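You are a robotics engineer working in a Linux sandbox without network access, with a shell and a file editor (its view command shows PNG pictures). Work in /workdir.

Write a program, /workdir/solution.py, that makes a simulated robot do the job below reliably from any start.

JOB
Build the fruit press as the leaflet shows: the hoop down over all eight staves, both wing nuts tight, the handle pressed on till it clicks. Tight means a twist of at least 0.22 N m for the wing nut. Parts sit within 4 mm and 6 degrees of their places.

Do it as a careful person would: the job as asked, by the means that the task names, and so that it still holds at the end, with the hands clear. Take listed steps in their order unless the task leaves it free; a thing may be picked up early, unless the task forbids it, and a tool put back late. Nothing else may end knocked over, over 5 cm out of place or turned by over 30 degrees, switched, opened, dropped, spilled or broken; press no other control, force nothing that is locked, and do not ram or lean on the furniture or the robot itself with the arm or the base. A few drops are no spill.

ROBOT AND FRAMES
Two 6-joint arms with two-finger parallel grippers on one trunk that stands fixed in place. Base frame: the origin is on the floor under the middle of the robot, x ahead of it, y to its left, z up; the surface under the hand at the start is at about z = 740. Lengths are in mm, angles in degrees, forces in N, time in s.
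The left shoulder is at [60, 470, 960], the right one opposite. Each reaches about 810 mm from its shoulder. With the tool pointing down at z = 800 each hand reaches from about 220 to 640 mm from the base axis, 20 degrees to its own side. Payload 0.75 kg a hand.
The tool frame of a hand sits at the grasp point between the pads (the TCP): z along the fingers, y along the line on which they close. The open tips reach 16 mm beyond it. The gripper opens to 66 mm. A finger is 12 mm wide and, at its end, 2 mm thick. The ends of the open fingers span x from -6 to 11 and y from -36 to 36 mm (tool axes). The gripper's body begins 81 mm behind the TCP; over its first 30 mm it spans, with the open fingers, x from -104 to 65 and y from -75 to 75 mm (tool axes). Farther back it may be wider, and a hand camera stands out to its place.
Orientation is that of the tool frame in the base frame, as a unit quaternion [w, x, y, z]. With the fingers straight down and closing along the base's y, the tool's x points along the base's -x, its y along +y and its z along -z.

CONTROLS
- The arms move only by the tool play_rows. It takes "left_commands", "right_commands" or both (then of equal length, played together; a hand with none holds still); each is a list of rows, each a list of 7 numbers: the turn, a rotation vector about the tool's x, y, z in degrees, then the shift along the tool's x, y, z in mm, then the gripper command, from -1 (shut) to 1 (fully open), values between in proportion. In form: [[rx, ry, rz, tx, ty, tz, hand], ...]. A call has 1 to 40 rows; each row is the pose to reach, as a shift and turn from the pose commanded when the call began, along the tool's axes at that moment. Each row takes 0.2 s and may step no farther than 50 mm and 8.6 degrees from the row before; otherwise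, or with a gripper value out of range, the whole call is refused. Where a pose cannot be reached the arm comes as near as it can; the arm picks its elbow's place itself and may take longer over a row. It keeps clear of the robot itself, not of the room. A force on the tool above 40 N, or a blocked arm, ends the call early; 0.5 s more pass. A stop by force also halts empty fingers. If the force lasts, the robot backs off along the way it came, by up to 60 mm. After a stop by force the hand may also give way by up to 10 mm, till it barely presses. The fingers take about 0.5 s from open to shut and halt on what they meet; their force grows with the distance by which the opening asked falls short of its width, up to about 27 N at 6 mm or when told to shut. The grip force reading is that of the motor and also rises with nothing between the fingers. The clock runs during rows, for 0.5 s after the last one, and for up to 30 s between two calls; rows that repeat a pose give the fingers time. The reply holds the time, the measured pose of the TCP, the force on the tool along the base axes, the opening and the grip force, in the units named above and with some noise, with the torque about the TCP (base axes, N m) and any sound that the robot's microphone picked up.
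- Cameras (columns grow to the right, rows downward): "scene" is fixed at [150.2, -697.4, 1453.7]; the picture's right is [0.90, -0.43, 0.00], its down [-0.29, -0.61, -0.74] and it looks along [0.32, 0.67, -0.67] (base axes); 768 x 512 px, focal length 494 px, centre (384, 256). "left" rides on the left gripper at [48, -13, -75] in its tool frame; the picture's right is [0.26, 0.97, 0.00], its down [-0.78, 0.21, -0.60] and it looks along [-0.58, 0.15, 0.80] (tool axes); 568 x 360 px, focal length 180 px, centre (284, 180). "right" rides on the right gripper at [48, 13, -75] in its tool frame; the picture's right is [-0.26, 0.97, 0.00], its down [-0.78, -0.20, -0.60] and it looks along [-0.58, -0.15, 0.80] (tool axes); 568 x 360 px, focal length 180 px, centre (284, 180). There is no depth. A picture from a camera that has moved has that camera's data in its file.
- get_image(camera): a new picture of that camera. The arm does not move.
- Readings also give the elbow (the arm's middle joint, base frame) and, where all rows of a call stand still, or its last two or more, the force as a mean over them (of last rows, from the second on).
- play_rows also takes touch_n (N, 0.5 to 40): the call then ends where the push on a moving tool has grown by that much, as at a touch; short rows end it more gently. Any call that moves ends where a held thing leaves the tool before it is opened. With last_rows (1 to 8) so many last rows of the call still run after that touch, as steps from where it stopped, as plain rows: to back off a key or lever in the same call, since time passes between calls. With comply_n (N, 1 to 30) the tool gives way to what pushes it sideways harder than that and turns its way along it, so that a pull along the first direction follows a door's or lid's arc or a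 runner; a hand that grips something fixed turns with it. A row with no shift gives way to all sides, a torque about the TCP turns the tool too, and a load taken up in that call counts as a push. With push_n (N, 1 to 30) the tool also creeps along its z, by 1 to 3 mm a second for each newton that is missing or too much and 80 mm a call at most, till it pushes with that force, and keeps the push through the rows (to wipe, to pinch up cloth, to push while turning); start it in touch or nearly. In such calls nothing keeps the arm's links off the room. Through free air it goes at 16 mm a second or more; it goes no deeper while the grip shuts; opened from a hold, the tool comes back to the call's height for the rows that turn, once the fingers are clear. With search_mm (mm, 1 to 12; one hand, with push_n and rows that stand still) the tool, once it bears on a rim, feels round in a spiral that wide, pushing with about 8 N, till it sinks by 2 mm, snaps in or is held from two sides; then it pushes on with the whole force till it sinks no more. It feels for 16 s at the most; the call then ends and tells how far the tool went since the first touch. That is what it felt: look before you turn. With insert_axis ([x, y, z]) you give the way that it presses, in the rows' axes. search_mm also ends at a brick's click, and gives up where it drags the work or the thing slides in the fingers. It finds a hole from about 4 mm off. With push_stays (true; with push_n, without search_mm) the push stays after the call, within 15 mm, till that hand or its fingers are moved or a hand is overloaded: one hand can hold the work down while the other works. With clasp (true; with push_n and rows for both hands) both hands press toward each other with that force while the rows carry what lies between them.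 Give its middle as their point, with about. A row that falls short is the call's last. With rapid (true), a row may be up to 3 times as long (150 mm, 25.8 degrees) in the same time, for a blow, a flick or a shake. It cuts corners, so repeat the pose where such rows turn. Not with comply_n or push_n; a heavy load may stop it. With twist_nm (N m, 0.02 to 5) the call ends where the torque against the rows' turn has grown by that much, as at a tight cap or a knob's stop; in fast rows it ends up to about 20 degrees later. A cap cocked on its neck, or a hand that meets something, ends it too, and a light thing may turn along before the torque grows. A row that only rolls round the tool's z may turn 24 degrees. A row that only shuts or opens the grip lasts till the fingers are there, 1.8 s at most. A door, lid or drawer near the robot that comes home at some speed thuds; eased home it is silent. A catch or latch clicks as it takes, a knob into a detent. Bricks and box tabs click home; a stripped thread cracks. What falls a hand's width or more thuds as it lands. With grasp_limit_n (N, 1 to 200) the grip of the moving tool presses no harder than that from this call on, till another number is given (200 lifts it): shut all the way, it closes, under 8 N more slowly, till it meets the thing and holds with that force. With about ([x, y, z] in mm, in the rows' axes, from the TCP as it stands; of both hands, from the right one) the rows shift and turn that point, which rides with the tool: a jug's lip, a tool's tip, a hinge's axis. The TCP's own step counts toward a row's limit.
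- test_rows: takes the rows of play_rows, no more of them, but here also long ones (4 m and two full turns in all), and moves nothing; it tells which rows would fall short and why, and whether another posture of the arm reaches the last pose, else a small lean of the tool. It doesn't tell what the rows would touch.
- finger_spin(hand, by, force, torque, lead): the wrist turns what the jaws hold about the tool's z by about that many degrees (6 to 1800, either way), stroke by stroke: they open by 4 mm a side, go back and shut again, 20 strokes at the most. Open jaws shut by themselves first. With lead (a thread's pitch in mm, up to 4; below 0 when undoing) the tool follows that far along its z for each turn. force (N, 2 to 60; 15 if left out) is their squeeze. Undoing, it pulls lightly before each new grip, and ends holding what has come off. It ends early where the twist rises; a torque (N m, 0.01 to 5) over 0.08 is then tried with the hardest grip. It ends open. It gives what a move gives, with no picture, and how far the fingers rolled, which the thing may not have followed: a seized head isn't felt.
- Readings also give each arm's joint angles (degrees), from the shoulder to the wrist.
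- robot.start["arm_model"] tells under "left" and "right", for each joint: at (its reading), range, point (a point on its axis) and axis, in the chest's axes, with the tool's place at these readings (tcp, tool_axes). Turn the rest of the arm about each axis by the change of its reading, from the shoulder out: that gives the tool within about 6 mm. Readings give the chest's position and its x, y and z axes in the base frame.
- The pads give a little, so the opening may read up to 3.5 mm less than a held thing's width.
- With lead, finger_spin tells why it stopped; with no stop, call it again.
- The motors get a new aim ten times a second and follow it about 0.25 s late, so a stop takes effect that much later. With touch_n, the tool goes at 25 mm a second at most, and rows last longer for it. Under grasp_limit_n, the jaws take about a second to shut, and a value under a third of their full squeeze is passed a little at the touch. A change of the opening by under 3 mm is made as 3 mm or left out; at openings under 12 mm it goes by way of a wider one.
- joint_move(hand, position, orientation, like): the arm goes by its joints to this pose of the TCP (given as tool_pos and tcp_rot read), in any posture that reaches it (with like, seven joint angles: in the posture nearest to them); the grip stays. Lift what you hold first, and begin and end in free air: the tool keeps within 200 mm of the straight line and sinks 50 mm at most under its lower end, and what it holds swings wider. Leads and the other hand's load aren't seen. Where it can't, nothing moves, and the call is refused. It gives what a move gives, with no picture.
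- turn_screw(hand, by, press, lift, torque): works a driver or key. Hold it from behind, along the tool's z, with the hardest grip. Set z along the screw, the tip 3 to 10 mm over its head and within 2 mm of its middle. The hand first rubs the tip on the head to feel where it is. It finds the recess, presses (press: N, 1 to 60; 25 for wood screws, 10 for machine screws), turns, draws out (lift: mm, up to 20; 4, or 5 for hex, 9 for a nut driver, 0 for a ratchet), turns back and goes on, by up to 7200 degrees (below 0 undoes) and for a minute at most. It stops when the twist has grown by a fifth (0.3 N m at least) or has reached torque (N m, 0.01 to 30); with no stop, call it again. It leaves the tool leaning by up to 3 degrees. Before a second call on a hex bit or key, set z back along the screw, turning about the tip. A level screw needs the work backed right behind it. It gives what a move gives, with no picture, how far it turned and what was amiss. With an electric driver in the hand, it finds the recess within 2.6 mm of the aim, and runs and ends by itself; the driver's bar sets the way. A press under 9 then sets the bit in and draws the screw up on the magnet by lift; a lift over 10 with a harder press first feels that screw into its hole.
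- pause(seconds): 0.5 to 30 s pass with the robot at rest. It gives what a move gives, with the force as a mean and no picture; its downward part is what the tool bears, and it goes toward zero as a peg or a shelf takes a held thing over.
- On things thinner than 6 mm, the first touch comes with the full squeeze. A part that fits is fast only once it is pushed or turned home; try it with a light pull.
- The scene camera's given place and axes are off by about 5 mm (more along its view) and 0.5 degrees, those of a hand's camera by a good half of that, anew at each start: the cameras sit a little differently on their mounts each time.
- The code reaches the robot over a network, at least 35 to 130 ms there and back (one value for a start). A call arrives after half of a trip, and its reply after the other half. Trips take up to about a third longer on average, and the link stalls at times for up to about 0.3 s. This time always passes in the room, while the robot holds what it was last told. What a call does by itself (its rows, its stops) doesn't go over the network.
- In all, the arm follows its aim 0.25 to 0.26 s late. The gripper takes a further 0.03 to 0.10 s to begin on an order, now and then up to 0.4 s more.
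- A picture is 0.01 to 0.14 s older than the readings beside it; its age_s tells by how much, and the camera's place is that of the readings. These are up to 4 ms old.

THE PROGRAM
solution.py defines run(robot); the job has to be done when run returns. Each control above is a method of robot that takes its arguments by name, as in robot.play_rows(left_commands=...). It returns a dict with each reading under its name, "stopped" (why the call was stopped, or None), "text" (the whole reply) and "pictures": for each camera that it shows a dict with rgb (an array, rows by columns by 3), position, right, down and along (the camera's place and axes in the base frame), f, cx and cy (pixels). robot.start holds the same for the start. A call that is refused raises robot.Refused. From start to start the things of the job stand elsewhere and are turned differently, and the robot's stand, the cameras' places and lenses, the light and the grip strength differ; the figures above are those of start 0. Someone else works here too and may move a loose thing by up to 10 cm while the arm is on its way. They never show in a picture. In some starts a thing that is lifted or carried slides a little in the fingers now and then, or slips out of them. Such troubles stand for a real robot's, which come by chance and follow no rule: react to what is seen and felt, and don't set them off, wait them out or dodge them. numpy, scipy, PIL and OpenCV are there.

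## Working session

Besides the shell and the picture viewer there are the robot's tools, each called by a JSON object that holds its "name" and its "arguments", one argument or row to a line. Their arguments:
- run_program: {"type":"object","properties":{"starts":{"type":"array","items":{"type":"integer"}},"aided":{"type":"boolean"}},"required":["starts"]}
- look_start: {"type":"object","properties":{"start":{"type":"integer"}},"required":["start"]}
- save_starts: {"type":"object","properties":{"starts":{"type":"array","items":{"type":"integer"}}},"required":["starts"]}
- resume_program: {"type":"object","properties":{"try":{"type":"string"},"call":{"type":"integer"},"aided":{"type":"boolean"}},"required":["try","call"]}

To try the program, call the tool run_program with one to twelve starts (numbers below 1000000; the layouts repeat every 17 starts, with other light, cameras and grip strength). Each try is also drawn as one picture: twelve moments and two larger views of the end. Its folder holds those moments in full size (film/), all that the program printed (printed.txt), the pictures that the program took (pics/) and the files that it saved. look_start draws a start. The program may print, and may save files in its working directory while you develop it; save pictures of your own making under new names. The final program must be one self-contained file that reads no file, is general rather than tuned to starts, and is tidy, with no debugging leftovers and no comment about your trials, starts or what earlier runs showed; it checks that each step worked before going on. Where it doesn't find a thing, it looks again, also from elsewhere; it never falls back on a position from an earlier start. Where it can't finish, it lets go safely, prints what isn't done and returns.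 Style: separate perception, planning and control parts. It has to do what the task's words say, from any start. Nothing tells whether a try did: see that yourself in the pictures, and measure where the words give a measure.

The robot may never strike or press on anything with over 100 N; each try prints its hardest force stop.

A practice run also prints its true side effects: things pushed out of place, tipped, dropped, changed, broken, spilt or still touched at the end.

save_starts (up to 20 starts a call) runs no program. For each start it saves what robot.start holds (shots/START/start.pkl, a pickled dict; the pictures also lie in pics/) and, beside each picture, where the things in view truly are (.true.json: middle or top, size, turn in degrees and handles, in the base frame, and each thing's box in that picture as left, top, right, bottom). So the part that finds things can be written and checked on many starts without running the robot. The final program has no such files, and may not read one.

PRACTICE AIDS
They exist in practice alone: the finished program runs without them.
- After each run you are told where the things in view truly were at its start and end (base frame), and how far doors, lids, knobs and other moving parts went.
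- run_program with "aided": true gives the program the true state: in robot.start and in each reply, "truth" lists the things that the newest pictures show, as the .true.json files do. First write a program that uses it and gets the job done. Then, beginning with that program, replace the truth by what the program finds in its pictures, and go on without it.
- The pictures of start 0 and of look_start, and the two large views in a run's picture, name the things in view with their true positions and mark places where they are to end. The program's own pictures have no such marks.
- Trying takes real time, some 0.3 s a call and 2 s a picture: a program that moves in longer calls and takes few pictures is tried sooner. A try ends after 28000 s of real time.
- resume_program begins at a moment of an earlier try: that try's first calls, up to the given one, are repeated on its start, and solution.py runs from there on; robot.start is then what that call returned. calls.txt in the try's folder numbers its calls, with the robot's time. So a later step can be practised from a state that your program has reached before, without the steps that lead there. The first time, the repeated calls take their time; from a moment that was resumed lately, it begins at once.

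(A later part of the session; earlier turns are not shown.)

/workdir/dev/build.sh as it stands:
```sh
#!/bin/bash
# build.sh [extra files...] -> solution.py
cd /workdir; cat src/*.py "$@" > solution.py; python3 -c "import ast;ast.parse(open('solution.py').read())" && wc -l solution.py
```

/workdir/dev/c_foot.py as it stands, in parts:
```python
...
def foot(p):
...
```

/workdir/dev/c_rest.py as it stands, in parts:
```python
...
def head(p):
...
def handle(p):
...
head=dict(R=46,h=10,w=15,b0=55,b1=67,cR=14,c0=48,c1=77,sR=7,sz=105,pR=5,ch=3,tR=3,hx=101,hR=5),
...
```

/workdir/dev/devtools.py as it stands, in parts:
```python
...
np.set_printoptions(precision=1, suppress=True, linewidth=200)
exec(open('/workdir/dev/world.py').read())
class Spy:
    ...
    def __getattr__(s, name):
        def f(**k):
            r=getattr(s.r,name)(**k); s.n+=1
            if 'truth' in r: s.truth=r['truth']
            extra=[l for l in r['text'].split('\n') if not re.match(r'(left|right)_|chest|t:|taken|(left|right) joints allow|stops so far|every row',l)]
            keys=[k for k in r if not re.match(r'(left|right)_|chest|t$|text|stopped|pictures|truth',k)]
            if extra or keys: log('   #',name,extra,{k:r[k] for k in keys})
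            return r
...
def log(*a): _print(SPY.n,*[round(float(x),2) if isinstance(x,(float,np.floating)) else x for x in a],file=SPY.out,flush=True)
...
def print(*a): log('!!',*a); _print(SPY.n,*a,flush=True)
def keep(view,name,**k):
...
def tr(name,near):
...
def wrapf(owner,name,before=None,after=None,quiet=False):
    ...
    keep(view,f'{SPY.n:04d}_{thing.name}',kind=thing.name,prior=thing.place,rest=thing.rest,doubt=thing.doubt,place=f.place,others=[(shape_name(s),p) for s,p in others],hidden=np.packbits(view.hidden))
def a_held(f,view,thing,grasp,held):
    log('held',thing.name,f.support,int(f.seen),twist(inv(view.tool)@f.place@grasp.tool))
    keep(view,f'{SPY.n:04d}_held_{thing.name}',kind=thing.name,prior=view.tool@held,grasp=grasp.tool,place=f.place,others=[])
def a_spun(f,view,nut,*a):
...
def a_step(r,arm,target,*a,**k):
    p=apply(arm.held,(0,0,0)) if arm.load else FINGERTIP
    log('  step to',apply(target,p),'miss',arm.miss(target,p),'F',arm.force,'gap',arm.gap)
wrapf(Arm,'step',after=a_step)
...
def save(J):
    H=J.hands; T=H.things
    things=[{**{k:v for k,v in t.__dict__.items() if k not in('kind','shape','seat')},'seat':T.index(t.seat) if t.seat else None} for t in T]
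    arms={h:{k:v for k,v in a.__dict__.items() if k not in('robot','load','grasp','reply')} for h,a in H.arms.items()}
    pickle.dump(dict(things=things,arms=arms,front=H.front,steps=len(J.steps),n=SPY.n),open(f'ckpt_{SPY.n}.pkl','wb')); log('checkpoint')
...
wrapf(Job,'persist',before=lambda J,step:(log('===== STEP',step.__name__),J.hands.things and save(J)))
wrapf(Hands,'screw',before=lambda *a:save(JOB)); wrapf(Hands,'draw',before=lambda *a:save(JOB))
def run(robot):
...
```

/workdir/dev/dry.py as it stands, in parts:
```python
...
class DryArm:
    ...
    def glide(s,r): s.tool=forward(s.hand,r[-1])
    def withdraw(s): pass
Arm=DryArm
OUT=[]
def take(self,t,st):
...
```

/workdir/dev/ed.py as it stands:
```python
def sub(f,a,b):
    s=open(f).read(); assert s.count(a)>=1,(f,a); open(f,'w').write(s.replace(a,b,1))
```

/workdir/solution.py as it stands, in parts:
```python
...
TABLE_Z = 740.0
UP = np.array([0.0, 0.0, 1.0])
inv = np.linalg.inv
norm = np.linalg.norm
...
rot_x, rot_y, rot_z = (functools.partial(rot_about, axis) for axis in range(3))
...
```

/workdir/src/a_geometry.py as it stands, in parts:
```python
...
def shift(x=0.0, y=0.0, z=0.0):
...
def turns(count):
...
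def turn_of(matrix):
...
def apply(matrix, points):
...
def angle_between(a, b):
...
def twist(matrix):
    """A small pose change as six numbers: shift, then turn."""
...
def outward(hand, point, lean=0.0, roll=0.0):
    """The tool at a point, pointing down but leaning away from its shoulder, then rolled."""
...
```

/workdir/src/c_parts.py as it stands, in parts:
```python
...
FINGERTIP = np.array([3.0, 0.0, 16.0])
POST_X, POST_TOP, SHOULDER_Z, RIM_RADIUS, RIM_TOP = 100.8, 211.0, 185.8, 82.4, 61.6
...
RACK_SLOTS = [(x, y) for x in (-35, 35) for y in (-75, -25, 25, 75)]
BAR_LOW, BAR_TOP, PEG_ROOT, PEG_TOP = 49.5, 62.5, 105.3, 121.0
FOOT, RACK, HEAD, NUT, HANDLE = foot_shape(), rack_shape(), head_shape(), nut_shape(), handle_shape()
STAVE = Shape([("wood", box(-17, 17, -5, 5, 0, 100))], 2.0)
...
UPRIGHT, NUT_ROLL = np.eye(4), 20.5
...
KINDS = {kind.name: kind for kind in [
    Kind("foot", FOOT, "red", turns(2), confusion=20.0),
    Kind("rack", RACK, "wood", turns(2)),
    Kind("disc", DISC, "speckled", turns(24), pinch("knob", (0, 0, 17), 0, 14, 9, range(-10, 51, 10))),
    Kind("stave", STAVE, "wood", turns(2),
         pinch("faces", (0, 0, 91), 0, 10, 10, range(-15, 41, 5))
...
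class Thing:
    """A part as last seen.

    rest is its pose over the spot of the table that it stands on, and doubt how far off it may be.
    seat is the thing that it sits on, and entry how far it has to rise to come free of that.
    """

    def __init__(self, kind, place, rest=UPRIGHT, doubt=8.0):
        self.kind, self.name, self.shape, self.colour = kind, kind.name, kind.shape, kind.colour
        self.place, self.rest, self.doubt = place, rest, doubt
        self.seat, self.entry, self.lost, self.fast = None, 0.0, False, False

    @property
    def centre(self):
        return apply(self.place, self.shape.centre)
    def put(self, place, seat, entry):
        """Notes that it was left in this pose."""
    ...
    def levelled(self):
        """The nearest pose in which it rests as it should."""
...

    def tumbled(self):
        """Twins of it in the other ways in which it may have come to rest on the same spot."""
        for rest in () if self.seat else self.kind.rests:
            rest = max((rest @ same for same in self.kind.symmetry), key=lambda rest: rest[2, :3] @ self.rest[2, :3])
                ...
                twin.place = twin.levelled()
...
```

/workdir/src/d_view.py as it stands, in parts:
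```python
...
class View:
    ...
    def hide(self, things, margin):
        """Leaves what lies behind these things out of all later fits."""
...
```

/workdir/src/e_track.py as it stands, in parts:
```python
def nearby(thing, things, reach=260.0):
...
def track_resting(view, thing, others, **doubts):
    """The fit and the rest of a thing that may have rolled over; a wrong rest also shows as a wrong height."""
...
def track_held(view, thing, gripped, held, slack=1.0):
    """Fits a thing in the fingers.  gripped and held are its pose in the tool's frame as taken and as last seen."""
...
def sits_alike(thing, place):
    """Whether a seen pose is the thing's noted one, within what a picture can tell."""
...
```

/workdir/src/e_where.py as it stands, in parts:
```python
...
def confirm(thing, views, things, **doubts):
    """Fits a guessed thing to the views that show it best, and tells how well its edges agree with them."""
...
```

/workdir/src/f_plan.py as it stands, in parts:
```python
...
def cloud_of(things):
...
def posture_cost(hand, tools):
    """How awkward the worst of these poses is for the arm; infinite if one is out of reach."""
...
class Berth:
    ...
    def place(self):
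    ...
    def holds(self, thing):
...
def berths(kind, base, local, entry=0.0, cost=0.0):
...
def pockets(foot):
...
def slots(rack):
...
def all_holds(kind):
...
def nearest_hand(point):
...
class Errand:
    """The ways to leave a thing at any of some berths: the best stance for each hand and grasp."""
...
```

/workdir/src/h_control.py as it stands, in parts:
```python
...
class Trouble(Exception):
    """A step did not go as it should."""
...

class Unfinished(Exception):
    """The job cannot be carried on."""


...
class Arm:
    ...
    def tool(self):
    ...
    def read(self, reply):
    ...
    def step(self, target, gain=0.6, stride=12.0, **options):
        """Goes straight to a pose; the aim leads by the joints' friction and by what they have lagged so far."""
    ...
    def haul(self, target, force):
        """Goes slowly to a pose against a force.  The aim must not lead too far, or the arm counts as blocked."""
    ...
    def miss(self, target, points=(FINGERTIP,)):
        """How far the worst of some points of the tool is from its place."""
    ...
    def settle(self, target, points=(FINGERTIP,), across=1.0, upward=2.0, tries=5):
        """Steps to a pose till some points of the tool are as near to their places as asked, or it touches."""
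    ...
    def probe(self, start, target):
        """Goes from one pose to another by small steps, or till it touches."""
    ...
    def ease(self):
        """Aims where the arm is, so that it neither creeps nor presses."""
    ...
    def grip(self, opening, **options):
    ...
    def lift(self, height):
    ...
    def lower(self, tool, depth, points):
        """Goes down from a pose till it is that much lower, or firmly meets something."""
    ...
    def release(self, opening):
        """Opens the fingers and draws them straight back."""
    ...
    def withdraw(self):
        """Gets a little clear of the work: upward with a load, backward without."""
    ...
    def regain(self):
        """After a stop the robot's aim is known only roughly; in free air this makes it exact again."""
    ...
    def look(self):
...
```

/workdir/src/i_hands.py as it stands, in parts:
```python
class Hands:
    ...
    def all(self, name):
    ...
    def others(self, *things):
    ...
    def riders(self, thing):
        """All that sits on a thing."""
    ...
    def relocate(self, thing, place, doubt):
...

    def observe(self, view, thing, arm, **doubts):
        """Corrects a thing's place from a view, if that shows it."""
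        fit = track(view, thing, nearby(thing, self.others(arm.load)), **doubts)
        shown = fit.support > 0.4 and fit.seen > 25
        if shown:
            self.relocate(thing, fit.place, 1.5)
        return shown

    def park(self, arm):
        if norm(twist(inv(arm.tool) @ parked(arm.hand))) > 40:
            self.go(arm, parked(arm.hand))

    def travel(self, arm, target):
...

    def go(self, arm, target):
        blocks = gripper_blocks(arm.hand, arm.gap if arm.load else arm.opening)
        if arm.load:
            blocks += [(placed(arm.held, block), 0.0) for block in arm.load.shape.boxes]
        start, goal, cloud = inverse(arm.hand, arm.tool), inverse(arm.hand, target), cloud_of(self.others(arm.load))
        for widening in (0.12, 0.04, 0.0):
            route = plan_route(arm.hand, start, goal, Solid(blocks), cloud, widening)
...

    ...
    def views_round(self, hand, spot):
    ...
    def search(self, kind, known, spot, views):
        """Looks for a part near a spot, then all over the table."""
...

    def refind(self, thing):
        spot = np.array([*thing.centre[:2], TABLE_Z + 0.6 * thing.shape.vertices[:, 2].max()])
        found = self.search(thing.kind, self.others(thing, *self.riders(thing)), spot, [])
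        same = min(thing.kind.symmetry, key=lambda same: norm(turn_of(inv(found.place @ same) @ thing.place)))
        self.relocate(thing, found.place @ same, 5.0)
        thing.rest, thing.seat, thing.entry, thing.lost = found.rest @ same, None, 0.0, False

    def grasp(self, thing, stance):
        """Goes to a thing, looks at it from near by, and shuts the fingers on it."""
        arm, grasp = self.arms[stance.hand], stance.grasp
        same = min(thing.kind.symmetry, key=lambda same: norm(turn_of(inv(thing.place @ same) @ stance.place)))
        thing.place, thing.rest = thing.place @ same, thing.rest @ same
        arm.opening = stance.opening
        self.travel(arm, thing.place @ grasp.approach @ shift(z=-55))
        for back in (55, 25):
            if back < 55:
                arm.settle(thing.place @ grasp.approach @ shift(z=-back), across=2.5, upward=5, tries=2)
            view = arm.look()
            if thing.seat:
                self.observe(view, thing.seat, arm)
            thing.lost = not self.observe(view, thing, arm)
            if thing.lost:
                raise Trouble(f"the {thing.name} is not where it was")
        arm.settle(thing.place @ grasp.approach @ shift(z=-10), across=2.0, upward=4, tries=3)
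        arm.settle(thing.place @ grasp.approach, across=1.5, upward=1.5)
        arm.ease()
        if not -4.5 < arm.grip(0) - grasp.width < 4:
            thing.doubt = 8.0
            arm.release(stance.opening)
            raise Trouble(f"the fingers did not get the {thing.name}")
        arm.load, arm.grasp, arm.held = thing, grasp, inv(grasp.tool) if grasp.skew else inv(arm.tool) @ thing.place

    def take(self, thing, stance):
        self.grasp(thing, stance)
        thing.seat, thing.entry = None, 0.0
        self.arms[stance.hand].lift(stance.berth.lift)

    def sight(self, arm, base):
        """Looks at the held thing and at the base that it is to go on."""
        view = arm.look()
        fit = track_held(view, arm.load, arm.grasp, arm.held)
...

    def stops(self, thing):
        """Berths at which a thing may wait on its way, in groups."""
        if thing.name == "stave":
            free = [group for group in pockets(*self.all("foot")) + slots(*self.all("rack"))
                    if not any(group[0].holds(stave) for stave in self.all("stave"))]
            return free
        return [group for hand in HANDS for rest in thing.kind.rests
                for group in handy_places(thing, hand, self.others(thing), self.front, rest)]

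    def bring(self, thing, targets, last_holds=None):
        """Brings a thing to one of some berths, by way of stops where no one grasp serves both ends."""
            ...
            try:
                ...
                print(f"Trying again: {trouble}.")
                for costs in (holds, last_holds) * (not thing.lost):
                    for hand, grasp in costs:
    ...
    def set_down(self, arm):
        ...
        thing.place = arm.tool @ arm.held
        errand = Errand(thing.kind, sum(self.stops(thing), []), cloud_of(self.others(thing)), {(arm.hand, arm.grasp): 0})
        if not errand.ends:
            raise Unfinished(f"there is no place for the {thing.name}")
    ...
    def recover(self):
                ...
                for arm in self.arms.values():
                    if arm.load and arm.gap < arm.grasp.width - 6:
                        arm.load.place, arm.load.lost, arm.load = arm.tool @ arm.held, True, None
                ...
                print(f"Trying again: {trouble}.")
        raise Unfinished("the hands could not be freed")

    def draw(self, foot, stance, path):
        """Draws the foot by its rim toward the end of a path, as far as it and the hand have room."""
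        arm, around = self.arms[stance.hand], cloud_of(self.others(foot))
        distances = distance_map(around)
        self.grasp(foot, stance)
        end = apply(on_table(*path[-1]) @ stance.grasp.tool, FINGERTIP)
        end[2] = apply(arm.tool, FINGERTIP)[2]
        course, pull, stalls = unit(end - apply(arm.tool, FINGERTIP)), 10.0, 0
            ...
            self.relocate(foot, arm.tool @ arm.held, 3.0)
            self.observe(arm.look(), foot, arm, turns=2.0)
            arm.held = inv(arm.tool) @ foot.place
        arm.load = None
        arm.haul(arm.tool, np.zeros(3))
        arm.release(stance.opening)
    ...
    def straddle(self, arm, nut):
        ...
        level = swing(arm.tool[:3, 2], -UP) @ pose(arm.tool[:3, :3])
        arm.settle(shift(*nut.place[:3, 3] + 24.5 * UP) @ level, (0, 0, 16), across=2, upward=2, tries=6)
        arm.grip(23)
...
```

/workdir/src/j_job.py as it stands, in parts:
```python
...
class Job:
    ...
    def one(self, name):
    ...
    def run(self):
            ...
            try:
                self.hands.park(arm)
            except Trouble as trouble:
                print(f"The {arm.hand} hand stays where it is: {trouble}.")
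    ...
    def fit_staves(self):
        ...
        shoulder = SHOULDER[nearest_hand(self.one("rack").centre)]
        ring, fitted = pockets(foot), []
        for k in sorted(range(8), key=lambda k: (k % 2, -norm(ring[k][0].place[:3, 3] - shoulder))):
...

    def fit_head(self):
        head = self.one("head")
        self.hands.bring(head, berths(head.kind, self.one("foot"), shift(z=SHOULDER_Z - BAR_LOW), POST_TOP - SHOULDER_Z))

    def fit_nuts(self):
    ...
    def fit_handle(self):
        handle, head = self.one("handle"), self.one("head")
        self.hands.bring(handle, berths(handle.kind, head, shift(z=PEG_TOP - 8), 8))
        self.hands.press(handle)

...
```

```bash
cd /workdir && cat > /tmp/p2.py <<'EOF'
import sys; sys.path.insert(0,'/workdir/dev')
from ed import sub
f='/workdir/src/i_hands.py'
s=open(f).read()
def between_(a,b,new):
    global s
    i=s.index(a); j=s.index(b,i) if b else len(s); s=s[:i]+new+s[j:]
between_('    def observe(','    def park(','''    def observe(self, view, thing, arm, **doubts):
        """Corrects a thing's place from a view, if that shows it."""
        fit, rest = track_resting(view, thing, nearby(thing, self.others(arm.load)), **doubts)
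        shown = fit.support > SHOWN and fit.seen > 25
        if shown:
            thing.rest = rest
            self.relocate(thing, fit.place, 1.5)
        return shown

''')
s=s.replace('''    def go(self, arm, target):
''','''    def go(self, arm, target):
        arm.regain()
''')
between_('    def refind(','    def stops(','''    def refind(self, thing):
        """Looks for a lost thing: where it was, in the berths that it may have dropped into, and on the table."""
        spot = np.array([*thing.centre[:2], TABLE_Z + 0.6 * thing.shape.vertices[:, 2].max()])
        known, hand = self.others(thing, *self.riders(thing)), nearest_hand(spot)
        views = list(self.views_round(hand, spot))
        hunches = [(confirm(twin, views, known), twin) for twin in thing.hunches()]
        support, found = max(hunches, key=lambda pair: pair[0])
        if support < 0.55:
            found = self.search(thing.kind, known, spot, views)
        same = min(thing.kind.symmetry, key=lambda same: norm(turn_of(inv(found.place @ same) @ thing.place)))
        self.relocate(thing, found.place @ same, 2.0 if found.seat else 5.0)
        thing.rest, thing.seat, thing.entry, thing.lost = found.rest @ same, found.seat, found.entry, False

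    def approach(self, thing, stance):
        """Brings the open fingers round a thing, looking at it on the way."""
        arm, grasp = self.arms[stance.hand], stance.grasp
        same = min(thing.kind.symmetry, key=lambda same: norm(turn_of(inv(thing.place @ same) @ stance.place)))
        thing.place, thing.rest = thing.place @ same, thing.rest @ same

        def tool_at(back):
            return thing.place @ grasp.approach @ shift(z=-back)

        arm.opening = stance.opening
        self.travel(arm, tool_at(55))
        for back in (55, 25):
            if back < 55:
                arm.settle(tool_at(back), across=2.5, upward=5, tries=2)
            view = arm.look()
            seat_shown = not thing.seat or self.observe(view, thing.seat, arm)
            if not self.observe(view, thing, arm):
                for item in [thing] if seat_shown else [thing, thing.seat]:
                    item.lost = True
                raise Trouble(f"the {thing.name} is not where it was")
            change = twist(inv(stance.place @ grasp.approach) @ tool_at(0))
            if norm(change[:3]) > 20 or norm(change[3:]) > 14:
                raise Misplaced(f"the {thing.name} lies otherwise than it seemed")
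        arm.settle(tool_at(10), across=2.0, upward=4, tries=3)
        arm.probe(tool_at(10), tool_at(0))
        if not arm.touching:
            arm.settle(tool_at(0), across=1.5, upward=1.5, tries=4)
        if norm(arm.miss(tool_at(0))) > 4.5:
            thing.doubt = 6.0
            raise Trouble(f"the fingers do not get round the {thing.name}")

    def grasp(self, thing, stance):
        arm, grasp = self.arms[stance.hand], stance.grasp
        self.approach(thing, stance)
        arm.ease()
        if not -4.5 < arm.grip(0) - grasp.width < 4:
            thing.doubt = 8.0
            arm.release(stance.opening)
            raise Trouble(f"the fingers did not get the {thing.name}")
        arm.load, arm.grasp = thing, grasp
        arm.held = arm.gripped = inv(grasp.tool) if grasp.skew else inv(arm.tool) @ thing.place

    def take(self, thing, stance):
        arm = self.arms[stance.hand]
        self.grasp(thing, stance)
        thing.seat, thing.entry, thing.berths = None, 0.0, [stance.berth]
        arm.lift(stance.berth.lift)
        self.sight(arm, None)

    def sight(self, arm, base):
        """Looks at the held thing, which may have slid, and at the base that it is to go on."""
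        view = arm.look()
        fit = track_held(view, arm.load, arm.gripped, arm.held)
        if fit.support < 0.55:
            slid = track_held(view, arm.load, arm.gripped, arm.held, 3.0)
            if slid.support > max(SHOWN, fit.support + 0.08):
                fit, arm.gripped = slid, inv(view.tool) @ slid.place
        if fit.support > 0.4:
            arm.held = inv(view.tool) @ fit.place
        view.hide([(arm.load.shape, view.tool @ arm.held)], 2)
        return base is None or self.observe(view, base, arm)

    def enter(self, arm, stance):
        """Lowers the held thing till it stands or the base guides it, or tries again a little to one side."""
        berth, lips = stance.berth, arm.load.kind.lips
        nudges = [UPRIGHT] * 2 + [shift(*side[:2, 0] * 1.2) for side in turns(4)]
        nudges[2:2] = [rot_z(0.8), rot_z(-0.8)] * (len(lips) > 1)

        def tool_at(height):
            return shift(z=height) @ berth.place @ nudge @ stance.tilt @ inv(arm.held)

        for nudge in nudges:
            arm.settle(tool_at(berth.entry + 9), apply(arm.held, lips), across=1.5, upward=3, tries=4)
            self.sight(arm, berth.base)
            arm.settle(tool_at(berth.entry + 4), apply(arm.held, lips), across=0.9, upward=2.5, tries=4)
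            if not berth.entry:
                return arm.probe(tool_at(4), tool_at(-7))
            arm.lower(tool_at(berth.entry + 4), min(berth.entry + 4, 10), apply(arm.held, lips))
            self.sight(arm, berth.base)
            if (apply(arm.tool @ arm.held, lips) - apply(berth.place, lips))[:, 2].max() < berth.entry - 2:
                return None
            arm.ease()
        raise Trouble(f"the {arm.load.name} does not go in")

    def leave(self, stance):
        """Sets the held thing down at a berth, and lets go."""
        arm, berth = self.arms[stance.hand], stance.berth
        thing = arm.load
        thing.berths.append(berth)
        self.travel(arm, shift(z=berth.lift) @ berth.place @ stance.tilt @ inv(arm.held))
        self.sight(arm, berth.base)
        self.enter(arm, stance)
        if berth.entry > 6:
            arm.step(shift(z=-3) @ berth.place @ inv(arm.held), gain=0, stride=4)
        thing.put(berth.place, berth.base, berth.entry)
        arm.release(stance.opening)
        self.check(arm, thing)

    def check(self, arm, thing):
        """Makes sure by sight that a thing sits where it was left."""
        askew = None
        for view in itertools.chain([arm.look()], self.views_round(arm.hand, thing.centre)):
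            if thing.seat:
                self.observe(view, thing.seat, arm)
            else:
                thing.doubt = 4.0
            fit, rest = track_resting(view, thing, nearby(thing, self.things), shifts=2.5, turns=2.0)
            if fit.support > SHOWN and not thing.seat:
                thing.rest = rest
                self.relocate(thing, fit.place, 2.0)
                return self.relocate(thing, thing.levelled(), 2.0)
            if fit.support > 0.4 and sits_alike(thing, fit.place):
                return None
            if fit.support > 0.55:
                askew = fit.place
        if askew is None:
            thing.lost = True
        else:
            thing.put(askew, None, thing.entry)
        raise Trouble(f"the {thing.name} does not sit as it should")

''')
s=s.replace('''            free = [group for group in pockets(*self.all("foot")) + slots(*self.all("rack"))
                    if not any(group[0].holds(stave) for stave in self.all("stave"))]
            return free
''','''            return [group for group in pockets(*self.all("foot")) + slots(*self.all("rack"))
                    if not any(group[0].holds(stave) for stave in self.all("stave"))]
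''').replace('for rest in thing.kind.rests\n','for rest in thing.kind.rests[:2]\n')
s=s.replace('''                for costs in (holds, last_holds) * (not thing.lost):''','''                for costs in () if thing.lost or isinstance(trouble, Misplaced) else (holds, last_holds):''')
s=s.replace('''        errand = Errand(thing.kind, sum(self.stops(thing), []), cloud_of(self.others(thing)), {(arm.hand, arm.grasp): 0})
''','''        grasp = copy.copy(arm.grasp)
        grasp.tool = inv(arm.held)
        errand = Errand(thing.kind, sum(self.stops(thing), []), cloud_of(self.others(thing)), {(arm.hand, grasp): 0})
''')
s=s.replace('arm.gap < arm.grasp.width - 6:','arm.gap < 3:')
s=s.replace('''        raise Unfinished("the hands could not be freed")
''','''        raise Unfinished("the hands could not be freed")

    def let_go(self, arm):
        """The last resort: lowers what a hand holds onto whatever lies below, and opens."""
        lowest = apply(arm.tool @ arm.held, arm.load.shape.vertices)[:, 2].min()
        arm.ease()
        arm.probe(arm.tool, shift(z=TABLE_Z - lowest - 5) @ arm.tool)
        arm.release(min(arm.gap + 20, 66))
''')
s=s.replace('''        self.grasp(foot, stance)
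        end =''','''        self.grasp(foot, stance)
        arm.load = None
        end =''').replace('''            self.observe(arm.look(), foot, arm, turns=2.0)
            arm.held = inv(arm.tool) @ foot.place
        arm.load = None
''','''            self.observe(arm.look(), foot, arm, turns=2.0)
            arm.held = inv(arm.tool) @ foot.place
''')
s=s.replace('''24.5 * UP) @ level, (0, 0, 16), across''','''22.5 * UP) @ level, [(0, 0, 16)], across''')
between_('\n\nTIGHT =',None,'''
    def press(self, handle):
        """Presses the handle home with the shut fingertips, harder and harder till it clicks."""
        top = apply(handle.place, HUB_TOP)
        arm = self.arms[nearest_hand(top)]
        lean = min(range(0, 41, 2), key=lambda lean: lean / 8 + posture_cost(arm.hand, [outward(arm.hand, top + 45 * UP, lean)]))

        def tool_at(height):
            return outward(arm.hand, apply(handle.place, HUB_TOP) + height * UP, lean) @ shift(*-FINGERTIP)

        arm.opening = 0.0
        self.travel(arm, tool_at(30))
        for height in (12, 4):
            if not self.observe(arm.look(), handle, arm, shifts=2.5):
                raise Trouble("the handle is not seen on its peg")
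            arm.settle(tool_at(height))
        arm.probe(tool_at(4), tool_at(-4))
        touch, clicked = arm.tool, False
        for force in range(8, 45, 4):
            try:
                arm.haul(shift(z=(arm.tool - touch)[2, 3]) @ touch, -force * UP)
            except Stopped:
                break
            finally:
                clicked = "click" in arm.reply["text"]
            if clicked:
                break
        arm.withdraw()
        self.observe(arm.look(), handle, arm, shifts=2.5)
        if not clicked:
            raise Trouble("the handle has not clicked")
        handle.fast = True


SHOWN, TIGHT = 0.45, 0.33
''')
open(f,'w').write(s)
sub('/workdir/src/h_control.py','''class Unfinished(''','''class Misplaced(Trouble):
    """A thing does not lie as the plan took it to."""


class Unfinished(''')
f='/workdir/src/c_parts.py'
sub(f,'''        self.seat, self.entry, self.lost, self.fast = None, 0.0, False, False
''','''        self.seat, self.entry, self.berths, self.lost, self.fast = None, 0.0, [], False, False
''')
sub(f,'''    seat is the thing that it sits on, and entry how far it has to rise to come free of that.
''','''    seat is the thing that it sits on, and entry how far it has to rise to come free of that.
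    berths are those between which it was last carried.
''')
sub(f,'''    def tumbled(self):''','''    def hunches(self):
        """Twins of it where it was last seen, and in the berths between which it was carried."""
        yield copy.copy(self)
        for berth in self.berths:
            twin = copy.copy(self)
            twin.put(berth.place, berth.base, berth.entry)
            yield twin

    def tumbled(self):''')
sub(f,'''BAR_LOW, BAR_TOP, PEG_ROOT, PEG_TOP = 49.5, 62.5, 105.3, 121.0
''','''BAR_LOW, BAR_TOP, PEG_ROOT, PEG_TOP, HUB_TOP = 49.5, 62.5, 105.3, 121.0, (0, 0, 23)
''')
f='/workdir/src/j_job.py'
sub(f,'''        self.hands.bring(head, berths(head.kind, self.one("foot"), shift(z=SHOULDER_Z - BAR_LOW), POST_TOP - SHOULDER_Z))
''','''        posts = berths(head.kind, self.one("foot"), shift(z=SHOULDER_Z - BAR_LOW), POST_TOP - SHOULDER_Z)
        self.hands.bring(head, posts, {(hand, grasp): cost for (hand, grasp), cost in all_holds(head.kind).items()
                                       if grasp.name == "along" and 0 <= grasp.lean <= 30})
''')
sub(f,'''    def fit_head(self):
''','''    def fit_head(self):
        """Holds the head so that the hand's camera sees both posts."""
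''')
sub(f,'''            try:
                self.hands.park(arm)''','''            try:
                if arm.load:
                    self.hands.let_go(arm)
                self.hands.park(arm)''')
sub(f,'''ring, fitted = pockets(foot), []''','''ring = pockets(foot)''')
sub(f,'''        self.hands.bring(handle, berths(handle.kind, head, shift(z=PEG_TOP - 8), 8))
''','''        if handle.seat is not head:
            self.hands.bring(handle, berths(handle.kind, head, shift(z=PEG_TOP - 8), 8))
''')
f='/workdir/dev/devtools.py'
sub(f,'''def a_held(f,view,thing,grasp,held):
    log('held',thing.name,f.support,int(f.seen),twist(inv(view.tool)@f.place@grasp.tool))
    keep(view,f'{SPY.n:04d}_held_{thing.name}',kind=thing.name,prior=view.tool@held,grasp=grasp.tool,place=f.place,others=[])''','''def a_held(f,view,thing,gripped,held,slack=1):
    log('held',thing.name,f.support,int(f.seen),'slack',slack,twist(inv(view.tool)@f.place@inv(gripped)))
    keep(view,f'{SPY.n:04d}_held{slack:.0f}_{thing.name}',kind=thing.name,prior=view.tool@held,gripped=gripped,place=f.place,others=[])''')
sub(f,'''    p=apply(arm.held,(0,0,0)) if arm.load else FINGERTIP
    log('  step to',apply(target,p),'miss\'''','''    p=apply(arm.held,arm.load.kind.lips) if arm.load else [FINGERTIP]
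    log('  step to',apply(target,p).mean(0),'miss\'''')
sub(f,'''if k not in('kind','shape','seat')}''','''if k not in('kind','shape','seat','berths')}''')
sub(f,'''wrapf(Hands,'screw',before=''','''wrapf(Hands,'press',before=lambda *a:save(JOB),after=lambda r,H,t:log('pressed',t.place[:3,3],t.seat.place[:3,3],tr('handle',t.centre),tr('head',t.centre)))
wrapf(Hands,'screw',before=''')
EOF
python3 /tmp/p2.py && dev/build.sh dev/devtools.py && grep '#' runs/034_start10/log.txt | awk '{$1="";print}' | cut -c1-260 | sort | uniq -c | sort -rn | head -20
```

```text
2212 solution.py
     89  # get_image [] {'taken': ''}
     39  # play_rows [] {"right joints allow a turn about the tool's z of": [40.0, -300.0]}
     29  # play_rows [] {"right joints allow a turn about the tool's z of": [40.0, -310.0]}
     21  # play_rows [] {"right joints allow a turn about the tool's z of": [200.0, -140.0]}
     19  # play_rows [] {"right joints allow a turn about the tool's z of": [160.0, -180.0]}
     16  # play_rows [] {"right joints allow a turn about the tool's z of": [100.0, -240.0]}
     15  # play_rows [] {"right joints allow a turn about the tool's z of": [250.0, -100.0]}
     14  # play_rows [] {"right joints allow a turn about the tool's z of": [300.0, -40.0]}
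     14  # play_rows [] {"right joints allow a turn about the tool's z of": [170.0, -170.0]}
     14  # play_rows [] {"left joints allow a turn about the tool's z of": [20.0, -320.0]}
     13  # play_rows [] {"right joints allow a turn about the tool's z of": [180.0, -160.0]}
     12  # play_rows [] {"right joints allow a turn about the tool's z of": [80.0, -260.0]}
     12  # play_rows [] {"left joints allow a turn about the tool's z of": [170.0, -170.0]}
     11  # play_rows [] {"right joints allow a turn about the tool's z of": [210.0, -140.0]}
     10  # play_rows [] {"right joints allow a turn about the tool's z of": [110.0, -230.0]}
     10  # play_rows [] {"left joints allow a turn about the tool's z of": [120.0, -230.0]}
      9  # play_rows [] {"right joints allow a turn about the tool's z of": [330.0, -10.0]}
      9  # play_rows [] {"right joints allow a turn about the tool's z of": [210.0, -130.0]}
      9  # play_rows [] {"left joints allow a turn about the tool's z of": [110.0, -240.0]}
      8  # play_rows [] {"right joints allow a turn about the tool's z of": [30.0, -310.0]}
```

```bash
cd /workdir/dev && cat > t_tilt.py <<'EOF'
from calib import *
for g in KINDS['nut'].grasps:
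    if g.tilt is not None and abs(g.lean) in (45,75):
        print(g.name,g.lean,'tool from vertical',round(angle_between(g.tool[:3,2],-UP)),'->',round(angle_between((g.tilt@g.tool)[:3,2],-UP)),'lowest',apply(g.tilt,NUT.vertices)[:,2].min().round(1))
EOF
python3 t_tilt.py
```

```text
tips -75 tool from vertical 75 -> 53 lowest -0.0
tips -45 tool from vertical 45 -> 23 lowest -0.0
tips 45 tool from vertical 45 -> 23 lowest -0.0
tips 75 tool from vertical 75 -> 53 lowest -0.0
rolled 45 tool from vertical 45 -> 23 lowest -0.0
rolled 75 tool from vertical 75 -> 53 lowest -0.0
rolled -45 tool from vertical 45 -> 23 lowest -0.0
rolled -75 tool from vertical 75 -> 53 lowest -0.0
rolled 45 tool from vertical 45 -> 23 lowest -0.0
rolled 75 tool from vertical 75 -> 53 lowest -0.0
rolled -45 tool from vertical 45 -> 23 lowest -0.0
rolled -75 tool from vertical 75 -> 53 lowest -0.0
```

```bash
cd /workdir && python3 - <<'EOF'
import sys; sys.path.insert(0,'/workdir/dev')
from ed import sub
f='/workdir/dev/devtools.py'
sub(f,"""r'(left|right)_|chest|t$|text|stopped|pictures|truth'""","""r'(left|right)[_ ]|chest|t$|text|stopped|pictures|truth|taken'""")
sub('/workdir/dev/dry.py',"    def withdraw(s): pass\n","    def withdraw(s): pass\n    def regain(s): pass\n")
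EOF
grep '#' runs/034_start10/log.txt | grep -v "joints allow\|taken" | cut -c1-300 | head; cd dev; (timeout 560 python3 dry.py 0 1 2 3 4 5 6 7 8 > /tmp/d1.txt 2>&1 &) ; timeout 560 python3 dry.py 9 10 11 12 13 14 15 16 > /tmp/d2.txt 2>&1; sleep 15; cat /tmp/d1.txt /tmp/d2.txt
```

```text
The press is built.
0 nut:rt75(2,6)@440,-450 disc:rk0(1,2)@560,-450 draw:l[375, 31, 105] draw:r[356, -5, 108] disc:rk0(1,1) stav:le25(0,1) stav:le20(0,1) stav:le10(0,1) stav:le5(0,1) stav:lf30(0,3) stav:lf20(0,1) stav:lf5(0,0) stav:lf5(0,0) hoop:rw0(0,0) head:ra20(1,1) nut:lt-65(1,9)@410,465 nut:lt0(0,0) screw517 nut:rt0(0,0) screw545 hand:lh-30(1,5) 245
The press is built.
1 nut:rt-65(1,11)@290,-135 nut:lt-25(1,2)@395,405 nut:rt-70(1,5)@395,-465 draw:l[355, 40, -74] draw:l[349, 8, -66] disc:rk40(7,5) stav:le20(0,0) stav:lf10(0,0) stav:lf5(0,0) stav:le-10(0,1) stav:lf20(0,1) stav:lf15(0,0) stav:lf5(0,0) stav:lf5(0,0) hoop:rw0(0,0) head:ra20(1,1) nut:rt0(0,0) screw557 nut:lt0(0,0) screw502 hand:lh30(0,4) 154
The press is built.
2 nut:lt75(1,6)@380,390 nut:rt75(5,7)@290,-240 draw:r[360, -60, -74] draw:l[342, -25, -60] draw:r[358, -18, -62] disc:rk10(1,1) stav:le25(0,1) stav:lf15(0,0) stav:lf10(0,0) stav:lf5(0,2) stav:lf30(1,2) stav:lf25(0,1) stav:lf5(0,0) stav:lf0(0,0) hoop:rw0(0,0) head:ra10(1,1) nut:rt0(0,0) screw552 nut:lt0(0,0) screw524 hand:lh-30(0,7) 93
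The press is built.
9 nut:lt-45(2,2)@410,390 nut:rt-65(1,8)@545,-495 disc:rk0(1,3)@425,-285 draw:r[361, -88, -60] draw:r[360, -19, -71] disc:rk0(1,1) stav:le30(1,1) stav:lf20(1,0) stav:lf10(0,0) stav:le5(0,2) stav:lf35(1,4) stav:lf20(0,1) stav:lf5(0,0) stav:lf0(0,0) hoop:rw0(0,0) head:ra20(1,1) nut:rt0(0,0) screw539 nut:lt0(0,0) screw529 hand:lh30(4,5) 90
The press is built.
10 nut:lt-40(2,0)@410,375 nut:rt-65(1,5)@395,-510 disc:rk0(1,4)@485,-270 draw:r[362, -72, -69] draw:r[366, -2, -81] disc:rk0(1,1) stav:le25(1,1) stav:lf15(0,0) stav:lf10(0,0) stav:le5(0,1) stav:lf5(0,5) stav:rf10(0,0) stav:lf15(0,0) stav:lf5(0,0) stav:lf5(0,0) hoop:rw0(0,0) head:ra20(1,1) nut:rt0(0,0) screw540 nut:lt0(0,0) screw526 hand:lh-20(0,4) 102
The press is built.
11 nut:lt-60(2,3)@395,375 nut:rt-70(2,7)@380,-540 disc:rk0(1,6)@455,-270 draw:r[355, -85, -15] draw:r[365, 0, -55] disc:rk10(1,1) stav:le20(0,1) stav:lf10(0,0) stav:lf10(0,0) stav:le-10(0,1) stav:lf25(0,1) stav:lf25(0,1) stav:lf0(0,0) stav:lf5(0,0) hoop:rw0(0,0) head:ra20(1,1) nut:rt0(0,2) screw579 nut:lt0(0,0) screw514 hand:lh30(1,5) 83
The press is built.
12 nut:lt-70(4,4)@410,435 nut:rt-70(1,5)@395,-285 disc:rk0(1,2)@500,-315 draw:r[371, -106, 136] draw:r[371, -10, 115] disc:rk0(1,1) stav:le25(0,1) stav:lf15(0,0) stav:lf10(0,0) stav:lf35(1,2) stav:lf30(0,3) stav:lf25(0,1) stav:lf5(0,0) stav:le30(1,7) stav:lf0(0,0) hoop:rw0(0,0) head:ra20(1,1) nut:lt0(0,0) screw526 nut:rt0(0,1) screw561 hand:lh30(1,5) 95
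The press is built.
13 nut:lt-65(1,4)@410,420 nut:rt-70(3,6)@425,-525 disc:rk0(1,2)@545,-495 draw:r[371, -98, -56] draw:r[367, 3, -64] disc:rk10(1,1) stav:le20(0,1) stav:lf15(0,0) stav:lf10(0,0) stav:le-10(1,1) stav:lf25(0,2) stav:lf20(0,1) stav:lf5(0,0) stav:lf0(0,0) hoop:rw0(0,0) head:ra20(1,1) nut:rt0(0,1) screw568 nut:lt0(0,0) screw514 hand:lb-35(4,23)@395,390 hand:lh-30(0,5) 110
```

```bash
cd /workdir && pkill -f dry.py; dev/build.sh dev/devtools.py; python3 -m pyflakes solution.py 2>/dev/null | head
```

```text
2212 solution.py
```

{"name": "run_program", "arguments": {
  "starts": [0,1,2,3,10,13],
  "aided": true
}}

```text
start 0: the program ran to its end; ended at 1346 s after 1000 calls; force stops 0; side effects: none; picture: runs/036_start0/film.png
truly, at the start (base frame, mm): press foot middle [540.0, -41.0, 845.0], turned 98.0 degrees; strainer disc middle [303.0, -124.0, 753.0], turned -71.0 degrees; stave middle [486.0, 291.0, 802.0], turned -103.0 degrees; stave middle [535.0, 279.0, 802.0], turned -103.0 degrees; stave middle [583.0, 268.0, 802.0], turned -103.0 degrees; stave middle [632.0, 256.0, 802.0], turned -103.0 degrees; stave middle [470.0, 223.0, 802.0], turned -103.0 degrees; stave middle [518.0, 211.0, 802.0], turned -103.0 degrees; stave middle [567.0, 200.0, 802.0], turned -103.0 degrees; stave middle [615.0, 188.0, 802.0], turned -103.0 degrees; hoop middle [345.0, -319.0, 749.0], turned 178.0 degrees; press head middle [570.0, -291.0, 800.0], turned 32.0 degrees; wing nut middle [324.0, -25.0, 749.0], turned 119.0 degrees; wing nut middle [561.0, 119.0, 749.0], turned -157.0 degrees; press handle middle [329.0, 181.0, 751.0], turned 97.0 degrees; stave rack middle [551.0, 240.0, 753.0], turned -103.0 degrees
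truly, at the end (base frame, mm): press foot middle [374.0, 0.0, 845.0], turned 97.0 degrees; strainer disc middle [360.0, -4.0, 803.0], turned 42.0 degrees; stave middle [232.0, -71.0, 745.0], turned 51.0 degrees; stave middle [415.0, 6.0, 840.0], turned -82.0 degrees; stave middle [327.0, -45.0, 840.0], turned 142.0 degrees; stave middle [306.0, -9.0, 840.0], turned -83.0 degrees; stave middle [368.0, -56.0, 840.0], turned -173.0 degrees; hoop middle [360.0, -6.0, 885.0], turned 44.0 degrees; press head middle [360.0, -1.0, 935.0], turned 97.0 degrees; wing nut middle [373.0, -101.0, 950.0], turned -138.0 degrees; wing nut middle [348.0, 98.0, 950.0], turned -87.0 degrees; press handle middle [329.0, 181.0, 751.0], turned 97.0 degrees
795 Trying again: stopped in row 4 (left hand): the held thing left the tool; the commanded pose is now the measured one.
811 Trying again: stopped in row 4 (left hand): the held thing left the tool; the commanded pose is now the measured one.
981 Trying again: stopped in row 4 (right hand): the held thing left the tool; the commanded pose is now the measured one.
996 Trying again: stopped in row 4 (right hand): the held thing left the tool; the commanded pose is now the measured one.
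999 Stopped, because a step failed four times. Not done: the wing nuts, the handle.

start 1: the program ran to its end; ended at 1540 s after 1059 calls; force stops 4, the hardest at 44 N; side effects: none; picture: runs/036_start1/film.png
truly, at the start (base frame, mm): press foot middle [441.0, -8.0, 845.0], turned -79.0 degrees; strainer disc middle [626.0, -44.0, 753.0], turned -170.0 degrees; stave middle [401.0, 281.0, 802.0], turned -95.0 degrees; stave middle [451.0, 277.0, 802.0], turned -95.0 degrees; stave middle [501.0, 273.0, 802.0], turned -95.0 degrees; stave middle [551.0, 269.0, 802.0], turned -95.0 degrees; stave middle [395.0, 211.0, 802.0], turned -95.0 degrees; stave middle [445.0, 207.0, 802.0], turned -95.0 degrees; stave middle [495.0, 203.0, 802.0], turned -95.0 degrees; stave middle [545.0, 199.0, 802.0], turned -95.0 degrees; hoop middle [331.0, -312.0, 749.0], turned -159.0 degrees; press head middle [497.0, -313.0, 800.0], turned -92.0 degrees; wing nut middle [287.0, -131.0, 749.0], turned 90.0 degrees; wing nut middle [387.0, -182.0, 749.0], turned 74.0 degrees; press handle middle [509.0, 406.0, 751.0], turned 7.0 degrees; stave rack middle [473.0, 240.0, 753.0], turned -95.0 degrees
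truly, at the end (base frame, mm): press foot middle [350.0, 5.0, 845.0], turned -72.0 degrees; strainer disc middle [365.0, 10.0, 803.0], turned 165.0 degrees; stave middle [314.0, 34.0, 840.0], turned -116.0 degrees; stave middle [338.0, -39.0, 840.0], turned 153.0 degrees; stave middle [415.0, 27.0, 840.0], turned -71.0 degrees; stave middle [388.0, 58.0, 840.0], turned 153.0 degrees; stave middle [412.0, -15.0, 840.0], turned 63.0 degrees; stave middle [311.0, -8.0, 840.0], turned -71.0 degrees; stave middle [380.0, -42.0, 840.0], turned -162.0 degrees; hoop middle [362.0, 11.0, 885.0], turned 31.0 degrees; press head middle [364.0, 9.0, 935.0], turned -72.0 degrees; wing nut middle [394.0, -86.0, 950.0], turned 177.0 degrees; press handle middle [364.0, 9.0, 994.0], turned 107.0 degrees
990 Trying again: the handle has not clicked.
1012 Trying again: the handle has not clicked.
1032 Trying again: the handle has not clicked.
1056 Trying again: the handle has not clicked.
1058 Stopped, because a step failed four times. Not done: the handle.

start 2: the program ran to its end; ended at 880 s after 654 calls; force stops 0; side effects: none; picture: runs/036_start2/film.png
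truly, at the start (base frame, mm): press foot middle [441.0, -38.0, 845.0], turned -90.0 degrees; strainer disc middle [334.0, -345.0, 753.0], turned 85.0 degrees; stave middle [365.0, 203.0, 802.0], turned -92.0 degrees; stave middle [415.0, 202.0, 802.0], turned -92.0 degrees; stave middle [465.0, 201.0, 802.0], turned -92.0 degrees; stave middle [515.0, 199.0, 802.0], turned -92.0 degrees; stave middle [363.0, 134.0, 802.0], turned -92.0 degrees; stave middle [413.0, 132.0, 802.0], turned -92.0 degrees; stave middle [463.0, 131.0, 802.0], turned -92.0 degrees; stave middle [513.0, 129.0, 802.0], turned -92.0 degrees; hoop middle [404.0, -511.0, 749.0], turned -21.0 degrees; press head middle [610.0, -310.0, 800.0], turned 71.0 degrees; wing nut middle [534.0, 325.0, 749.0], turned 62.0 degrees; wing nut middle [303.0, -162.0, 749.0], turned -50.0 degrees; press handle middle [370.0, 284.0, 751.0], turned -111.0 degrees; stave rack middle [439.0, 166.0, 753.0], turned -92.0 degrees
truly, at the end (base frame, mm): press foot middle [339.0, -37.0, 845.0], turned -78.0 degrees; strainer disc middle [353.0, -32.0, 803.0], turned 0.0 degrees; stave middle [306.0, -4.0, 840.0], turned 57.0 degrees; stave middle [383.0, 12.0, 840.0], turned 147.0 degrees; stave middle [406.0, -23.0, 840.0], turned -78.0 degrees; stave middle [323.0, -80.0, 840.0], turned -33.0 degrees; stave middle [341.0, 19.0, 840.0], turned 12.0 degrees; stave middle [299.0, -46.0, 840.0], turned -77.0 degrees; stave middle [364.0, -88.0, 840.0], turned -168.0 degrees; hoop middle [352.0, -33.0, 885.0], turned 148.0 degrees; press head middle [352.0, -33.0, 935.0], turned 102.0 degrees; wing nut middle [332.0, 64.0, 956.0], turned 18.0 degrees; wing nut middle [288.0, -239.0, 751.0], turned -13.0 degrees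; press handle middle [370.0, 284.0, 751.0], turned -111.0 degrees
639 Trying again: the nut is not on its post.
653 Stopped, because the nut cannot be brought to its place. Not done: the wing nuts, the handle.

start 3: the program ran to its end; ended at 1084 s after 787 calls; force stops 0; side effects: none; picture: runs/036_start3/film.png
truly, at the start (base frame, mm): press foot middle [456.0, -8.0, 845.0], turned -86.0 degrees; strainer disc middle [278.0, -75.0, 753.0], turned 179.0 degrees; stave middle [318.0, 235.0, 802.0], turned -92.0 degrees; stave middle [368.0, 233.0, 802.0], turned -92.0 degrees; stave middle [418.0, 231.0, 802.0], turned -92.0 degrees; stave middle [468.0, 229.0, 802.0], turned -92.0 degrees; stave middle [315.0, 165.0, 802.0], turned -92.0 degrees; stave middle [365.0, 163.0, 802.0], turned -92.0 degrees; stave middle [415.0, 161.0, 802.0], turned -92.0 degrees; stave middle [465.0, 159.0, 802.0], turned -92.0 degrees; hoop middle [324.0, -318.0, 749.0], turned 105.0 degrees; press head middle [624.0, -315.0, 800.0], turned 83.0 degrees; wing nut middle [461.0, -228.0, 749.0], turned -115.0 degrees; wing nut middle [287.0, 51.0, 749.0], turned 43.0 degrees; press handle middle [584.0, 225.0, 751.0], turned -4.0 degrees; stave rack middle [392.0, 197.0, 753.0], turned -92.0 degrees
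truly, at the end (base frame, mm): press foot middle [338.0, -24.0, 845.0], turned -82.0 degrees; strainer disc middle [353.0, -21.0, 803.0], turned 164.0 degrees; stave middle [308.0, 12.0, 840.0], turned -127.0 degrees; stave middle [385.0, 22.0, 840.0], turned 144.0 degrees; stave middle [344.0, 33.0, 840.0], turned 7.0 degrees; stave middle [406.0, -14.0, 840.0], turned 98.0 degrees; stave middle [318.0, -66.0, 840.0], turned -38.0 degrees; stave middle [395.0, -55.0, 840.0], turned -128.0 degrees; stave middle [297.0, -29.0, 840.0], turned -82.0 degrees; stave middle [359.0, -76.0, 840.0], turned -172.0 degrees; hoop middle [353.0, -22.0, 885.0], turned -74.0 degrees; press head middle [352.0, -21.0, 935.0], turned 98.0 degrees; wing nut middle [405.0, -467.0, 751.0], turned -89.0 degrees; wing nut middle [338.0, 77.0, 950.0], turned -146.0 degrees; press handle middle [584.0, 225.0, 751.0], turned -4.0 degrees; stave rack middle [393.0, 197.0, 753.0], turned -93.0 degrees
741 Trying again: stopped in row 3 (left hand): the held thing left the tool; the commanded pose is now the measured one.
757 Trying again: stopped in row 3 (left hand): the held thing left the tool; the commanded pose is now the measured one.
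769 Trying again: stopped in row 4 (left hand): the held thing left the tool; the commanded pose is now the measured one.
783 Trying again: stopped in row 3 (left hand): the held thing left the tool; the commanded pose is now the measured one.
786 Stopped, because a step failed four times. Not done: the wing nuts, the handle.

start 10: the program ran to its end; ended at 969 s after 704 calls; force stops 0; side effects: none; picture: runs/036_start10/film.png
truly, at the start (base frame, mm): press foot middle [486.0, -39.0, 845.0], turned -87.0 degrees; strainer disc middle [293.0, -161.0, 753.0], turned 17.0 degrees; stave middle [446.0, 212.0, 802.0], turned -67.0 degrees; stave middle [492.0, 231.0, 802.0], turned -67.0 degrees; stave middle [538.0, 251.0, 802.0], turned -67.0 degrees; stave middle [584.0, 271.0, 802.0], turned -67.0 degrees; stave middle [474.0, 147.0, 802.0], turned -67.0 degrees; stave middle [520.0, 167.0, 802.0], turned -67.0 degrees; stave middle [566.0, 187.0, 802.0], turned -67.0 degrees; stave middle [612.0, 206.0, 802.0], turned -67.0 degrees; hoop middle [340.0, -330.0, 749.0], turned 92.0 degrees; press head middle [602.0, -334.0, 800.0], turned -118.0 degrees; wing nut middle [273.0, -30.0, 749.0], turned 48.0 degrees; wing nut middle [402.0, 375.0, 749.0], turned 133.0 degrees; press handle middle [304.0, 302.0, 751.0], turned -100.0 degrees; stave rack middle [529.0, 209.0, 753.0], turned -67.0 degrees
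truly, at the end (base frame, mm): press foot middle [337.0, -9.0, 845.0], turned -81.0 degrees; strainer disc middle [351.0, -6.0, 803.0], turned 33.0 degrees; stave middle [445.0, 212.0, 802.0], turned -68.0 degrees; stave middle [492.0, 230.0, 802.0], turned -68.0 degrees; stave middle [561.0, 325.0, 764.0], turned 112.0 degrees; stave middle [296.0, -15.0, 840.0], turned -81.0 degrees; stave middle [471.0, 147.0, 802.0], turned -68.0 degrees; stave middle [342.0, 48.0, 840.0], turned 9.0 degrees; stave middle [354.0, -63.0, 842.0], turned -171.0 degrees; stave middle [405.0, 3.0, 840.0], turned -81.0 degrees; hoop middle [340.0, -330.0, 749.0], turned 92.0 degrees; press head middle [602.0, -334.0, 800.0], turned -118.0 degrees; wing nut middle [399.0, -521.0, 751.0], turned -98.0 degrees; wing nut middle [405.0, 377.0, 751.0], turned -104.0 degrees; press handle middle [304.0, 302.0, 751.0], turned -100.0 degrees
415 Trying again: the hand does not get to its place.
446 Trying again: the stave does not sit as it should.
450 Trying again: the stave is not where it was.
496 Trying again: the stave is not where it was.
526 Trying again: the stave is not where it was.
556 Trying again: the stave is not where it was.
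586 Trying again: the stave is not where it was.
616 Trying again: the stave is not where it was.
646 Trying again: the stave is not where it was.
676 Trying again: the stave is not where it was.
703 Stopped, because the stave is nowhere to be seen. Not done: the staves, the hoop, the head, the wing nuts, the handle.

start 13: the program ran to its end; ended at 869 s after 689 calls; force stops 0; side effects: none; picture: runs/036_start13/film.png
truly, at the start (base frame, mm): press foot middle [565.0, -31.0, 845.0], turned -90.0 degrees; strainer disc middle [388.0, -223.0, 753.0], turned -101.0 degrees; stave middle [436.0, 231.0, 802.0], turned -98.0 degrees; stave middle [486.0, 224.0, 802.0], turned -98.0 degrees; stave middle [536.0, 217.0, 802.0], turned -98.0 degrees; stave middle [585.0, 210.0, 802.0], turned -98.0 degrees; stave middle [427.0, 162.0, 802.0], turned -98.0 degrees; stave middle [476.0, 155.0, 802.0], turned -98.0 degrees; stave middle [526.0, 148.0, 802.0], turned -98.0 degrees; stave middle [575.0, 141.0, 802.0], turned -98.0 degrees; hoop middle [402.0, -378.0, 749.0], turned 178.0 degrees; press head middle [647.0, -346.0, 800.0], turned -81.0 degrees; wing nut middle [302.0, -81.0, 749.0], turned -2.0 degrees; wing nut middle [315.0, 42.0, 749.0], turned 147.0 degrees; press handle middle [743.0, 227.0, 751.0], turned -88.0 degrees; stave rack middle [506.0, 186.0, 753.0], turned -98.0 degrees
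truly, at the end (base frame, mm): press foot middle [369.0, -5.0, 845.0], turned -84.0 degrees; strainer disc middle [385.0, -3.0, 803.0], turned -163.0 degrees; stave middle [325.0, 19.0, 841.0], turned -126.0 degrees; stave middle [347.0, -47.0, 840.0], turned 141.0 degrees; stave middle [377.0, 51.0, 840.0], turned 5.0 degrees; stave middle [331.0, -10.0, 840.0], turned -84.0 degrees; stave middle [417.0, 38.0, 840.0], turned 141.0 degrees; stave middle [425.0, -39.0, 840.0], turned -129.0 degrees; stave middle [437.0, 1.0, 840.0], turned -83.0 degrees; stave middle [388.0, -59.0, 840.0], turned -175.0 degrees; hoop middle [402.0, -378.0, 749.0], turned 178.0 degrees; press head middle [647.0, -346.0, 800.0], turned -81.0 degrees; wing nut middle [413.0, -541.0, 751.0], turned -100.0 degrees; wing nut middle [418.0, 418.0, 751.0], turned -94.0 degrees; press handle middle [743.0, 227.0, 751.0], turned -88.0 degrees
186 Trying again: the foot does not sit as it should.
641 Trying again: the stave does not sit as it should.
688 Stopped, because the stave is nowhere to be seen. Not done: the staves, the hoop, the head, the wing nuts, the handle.
```

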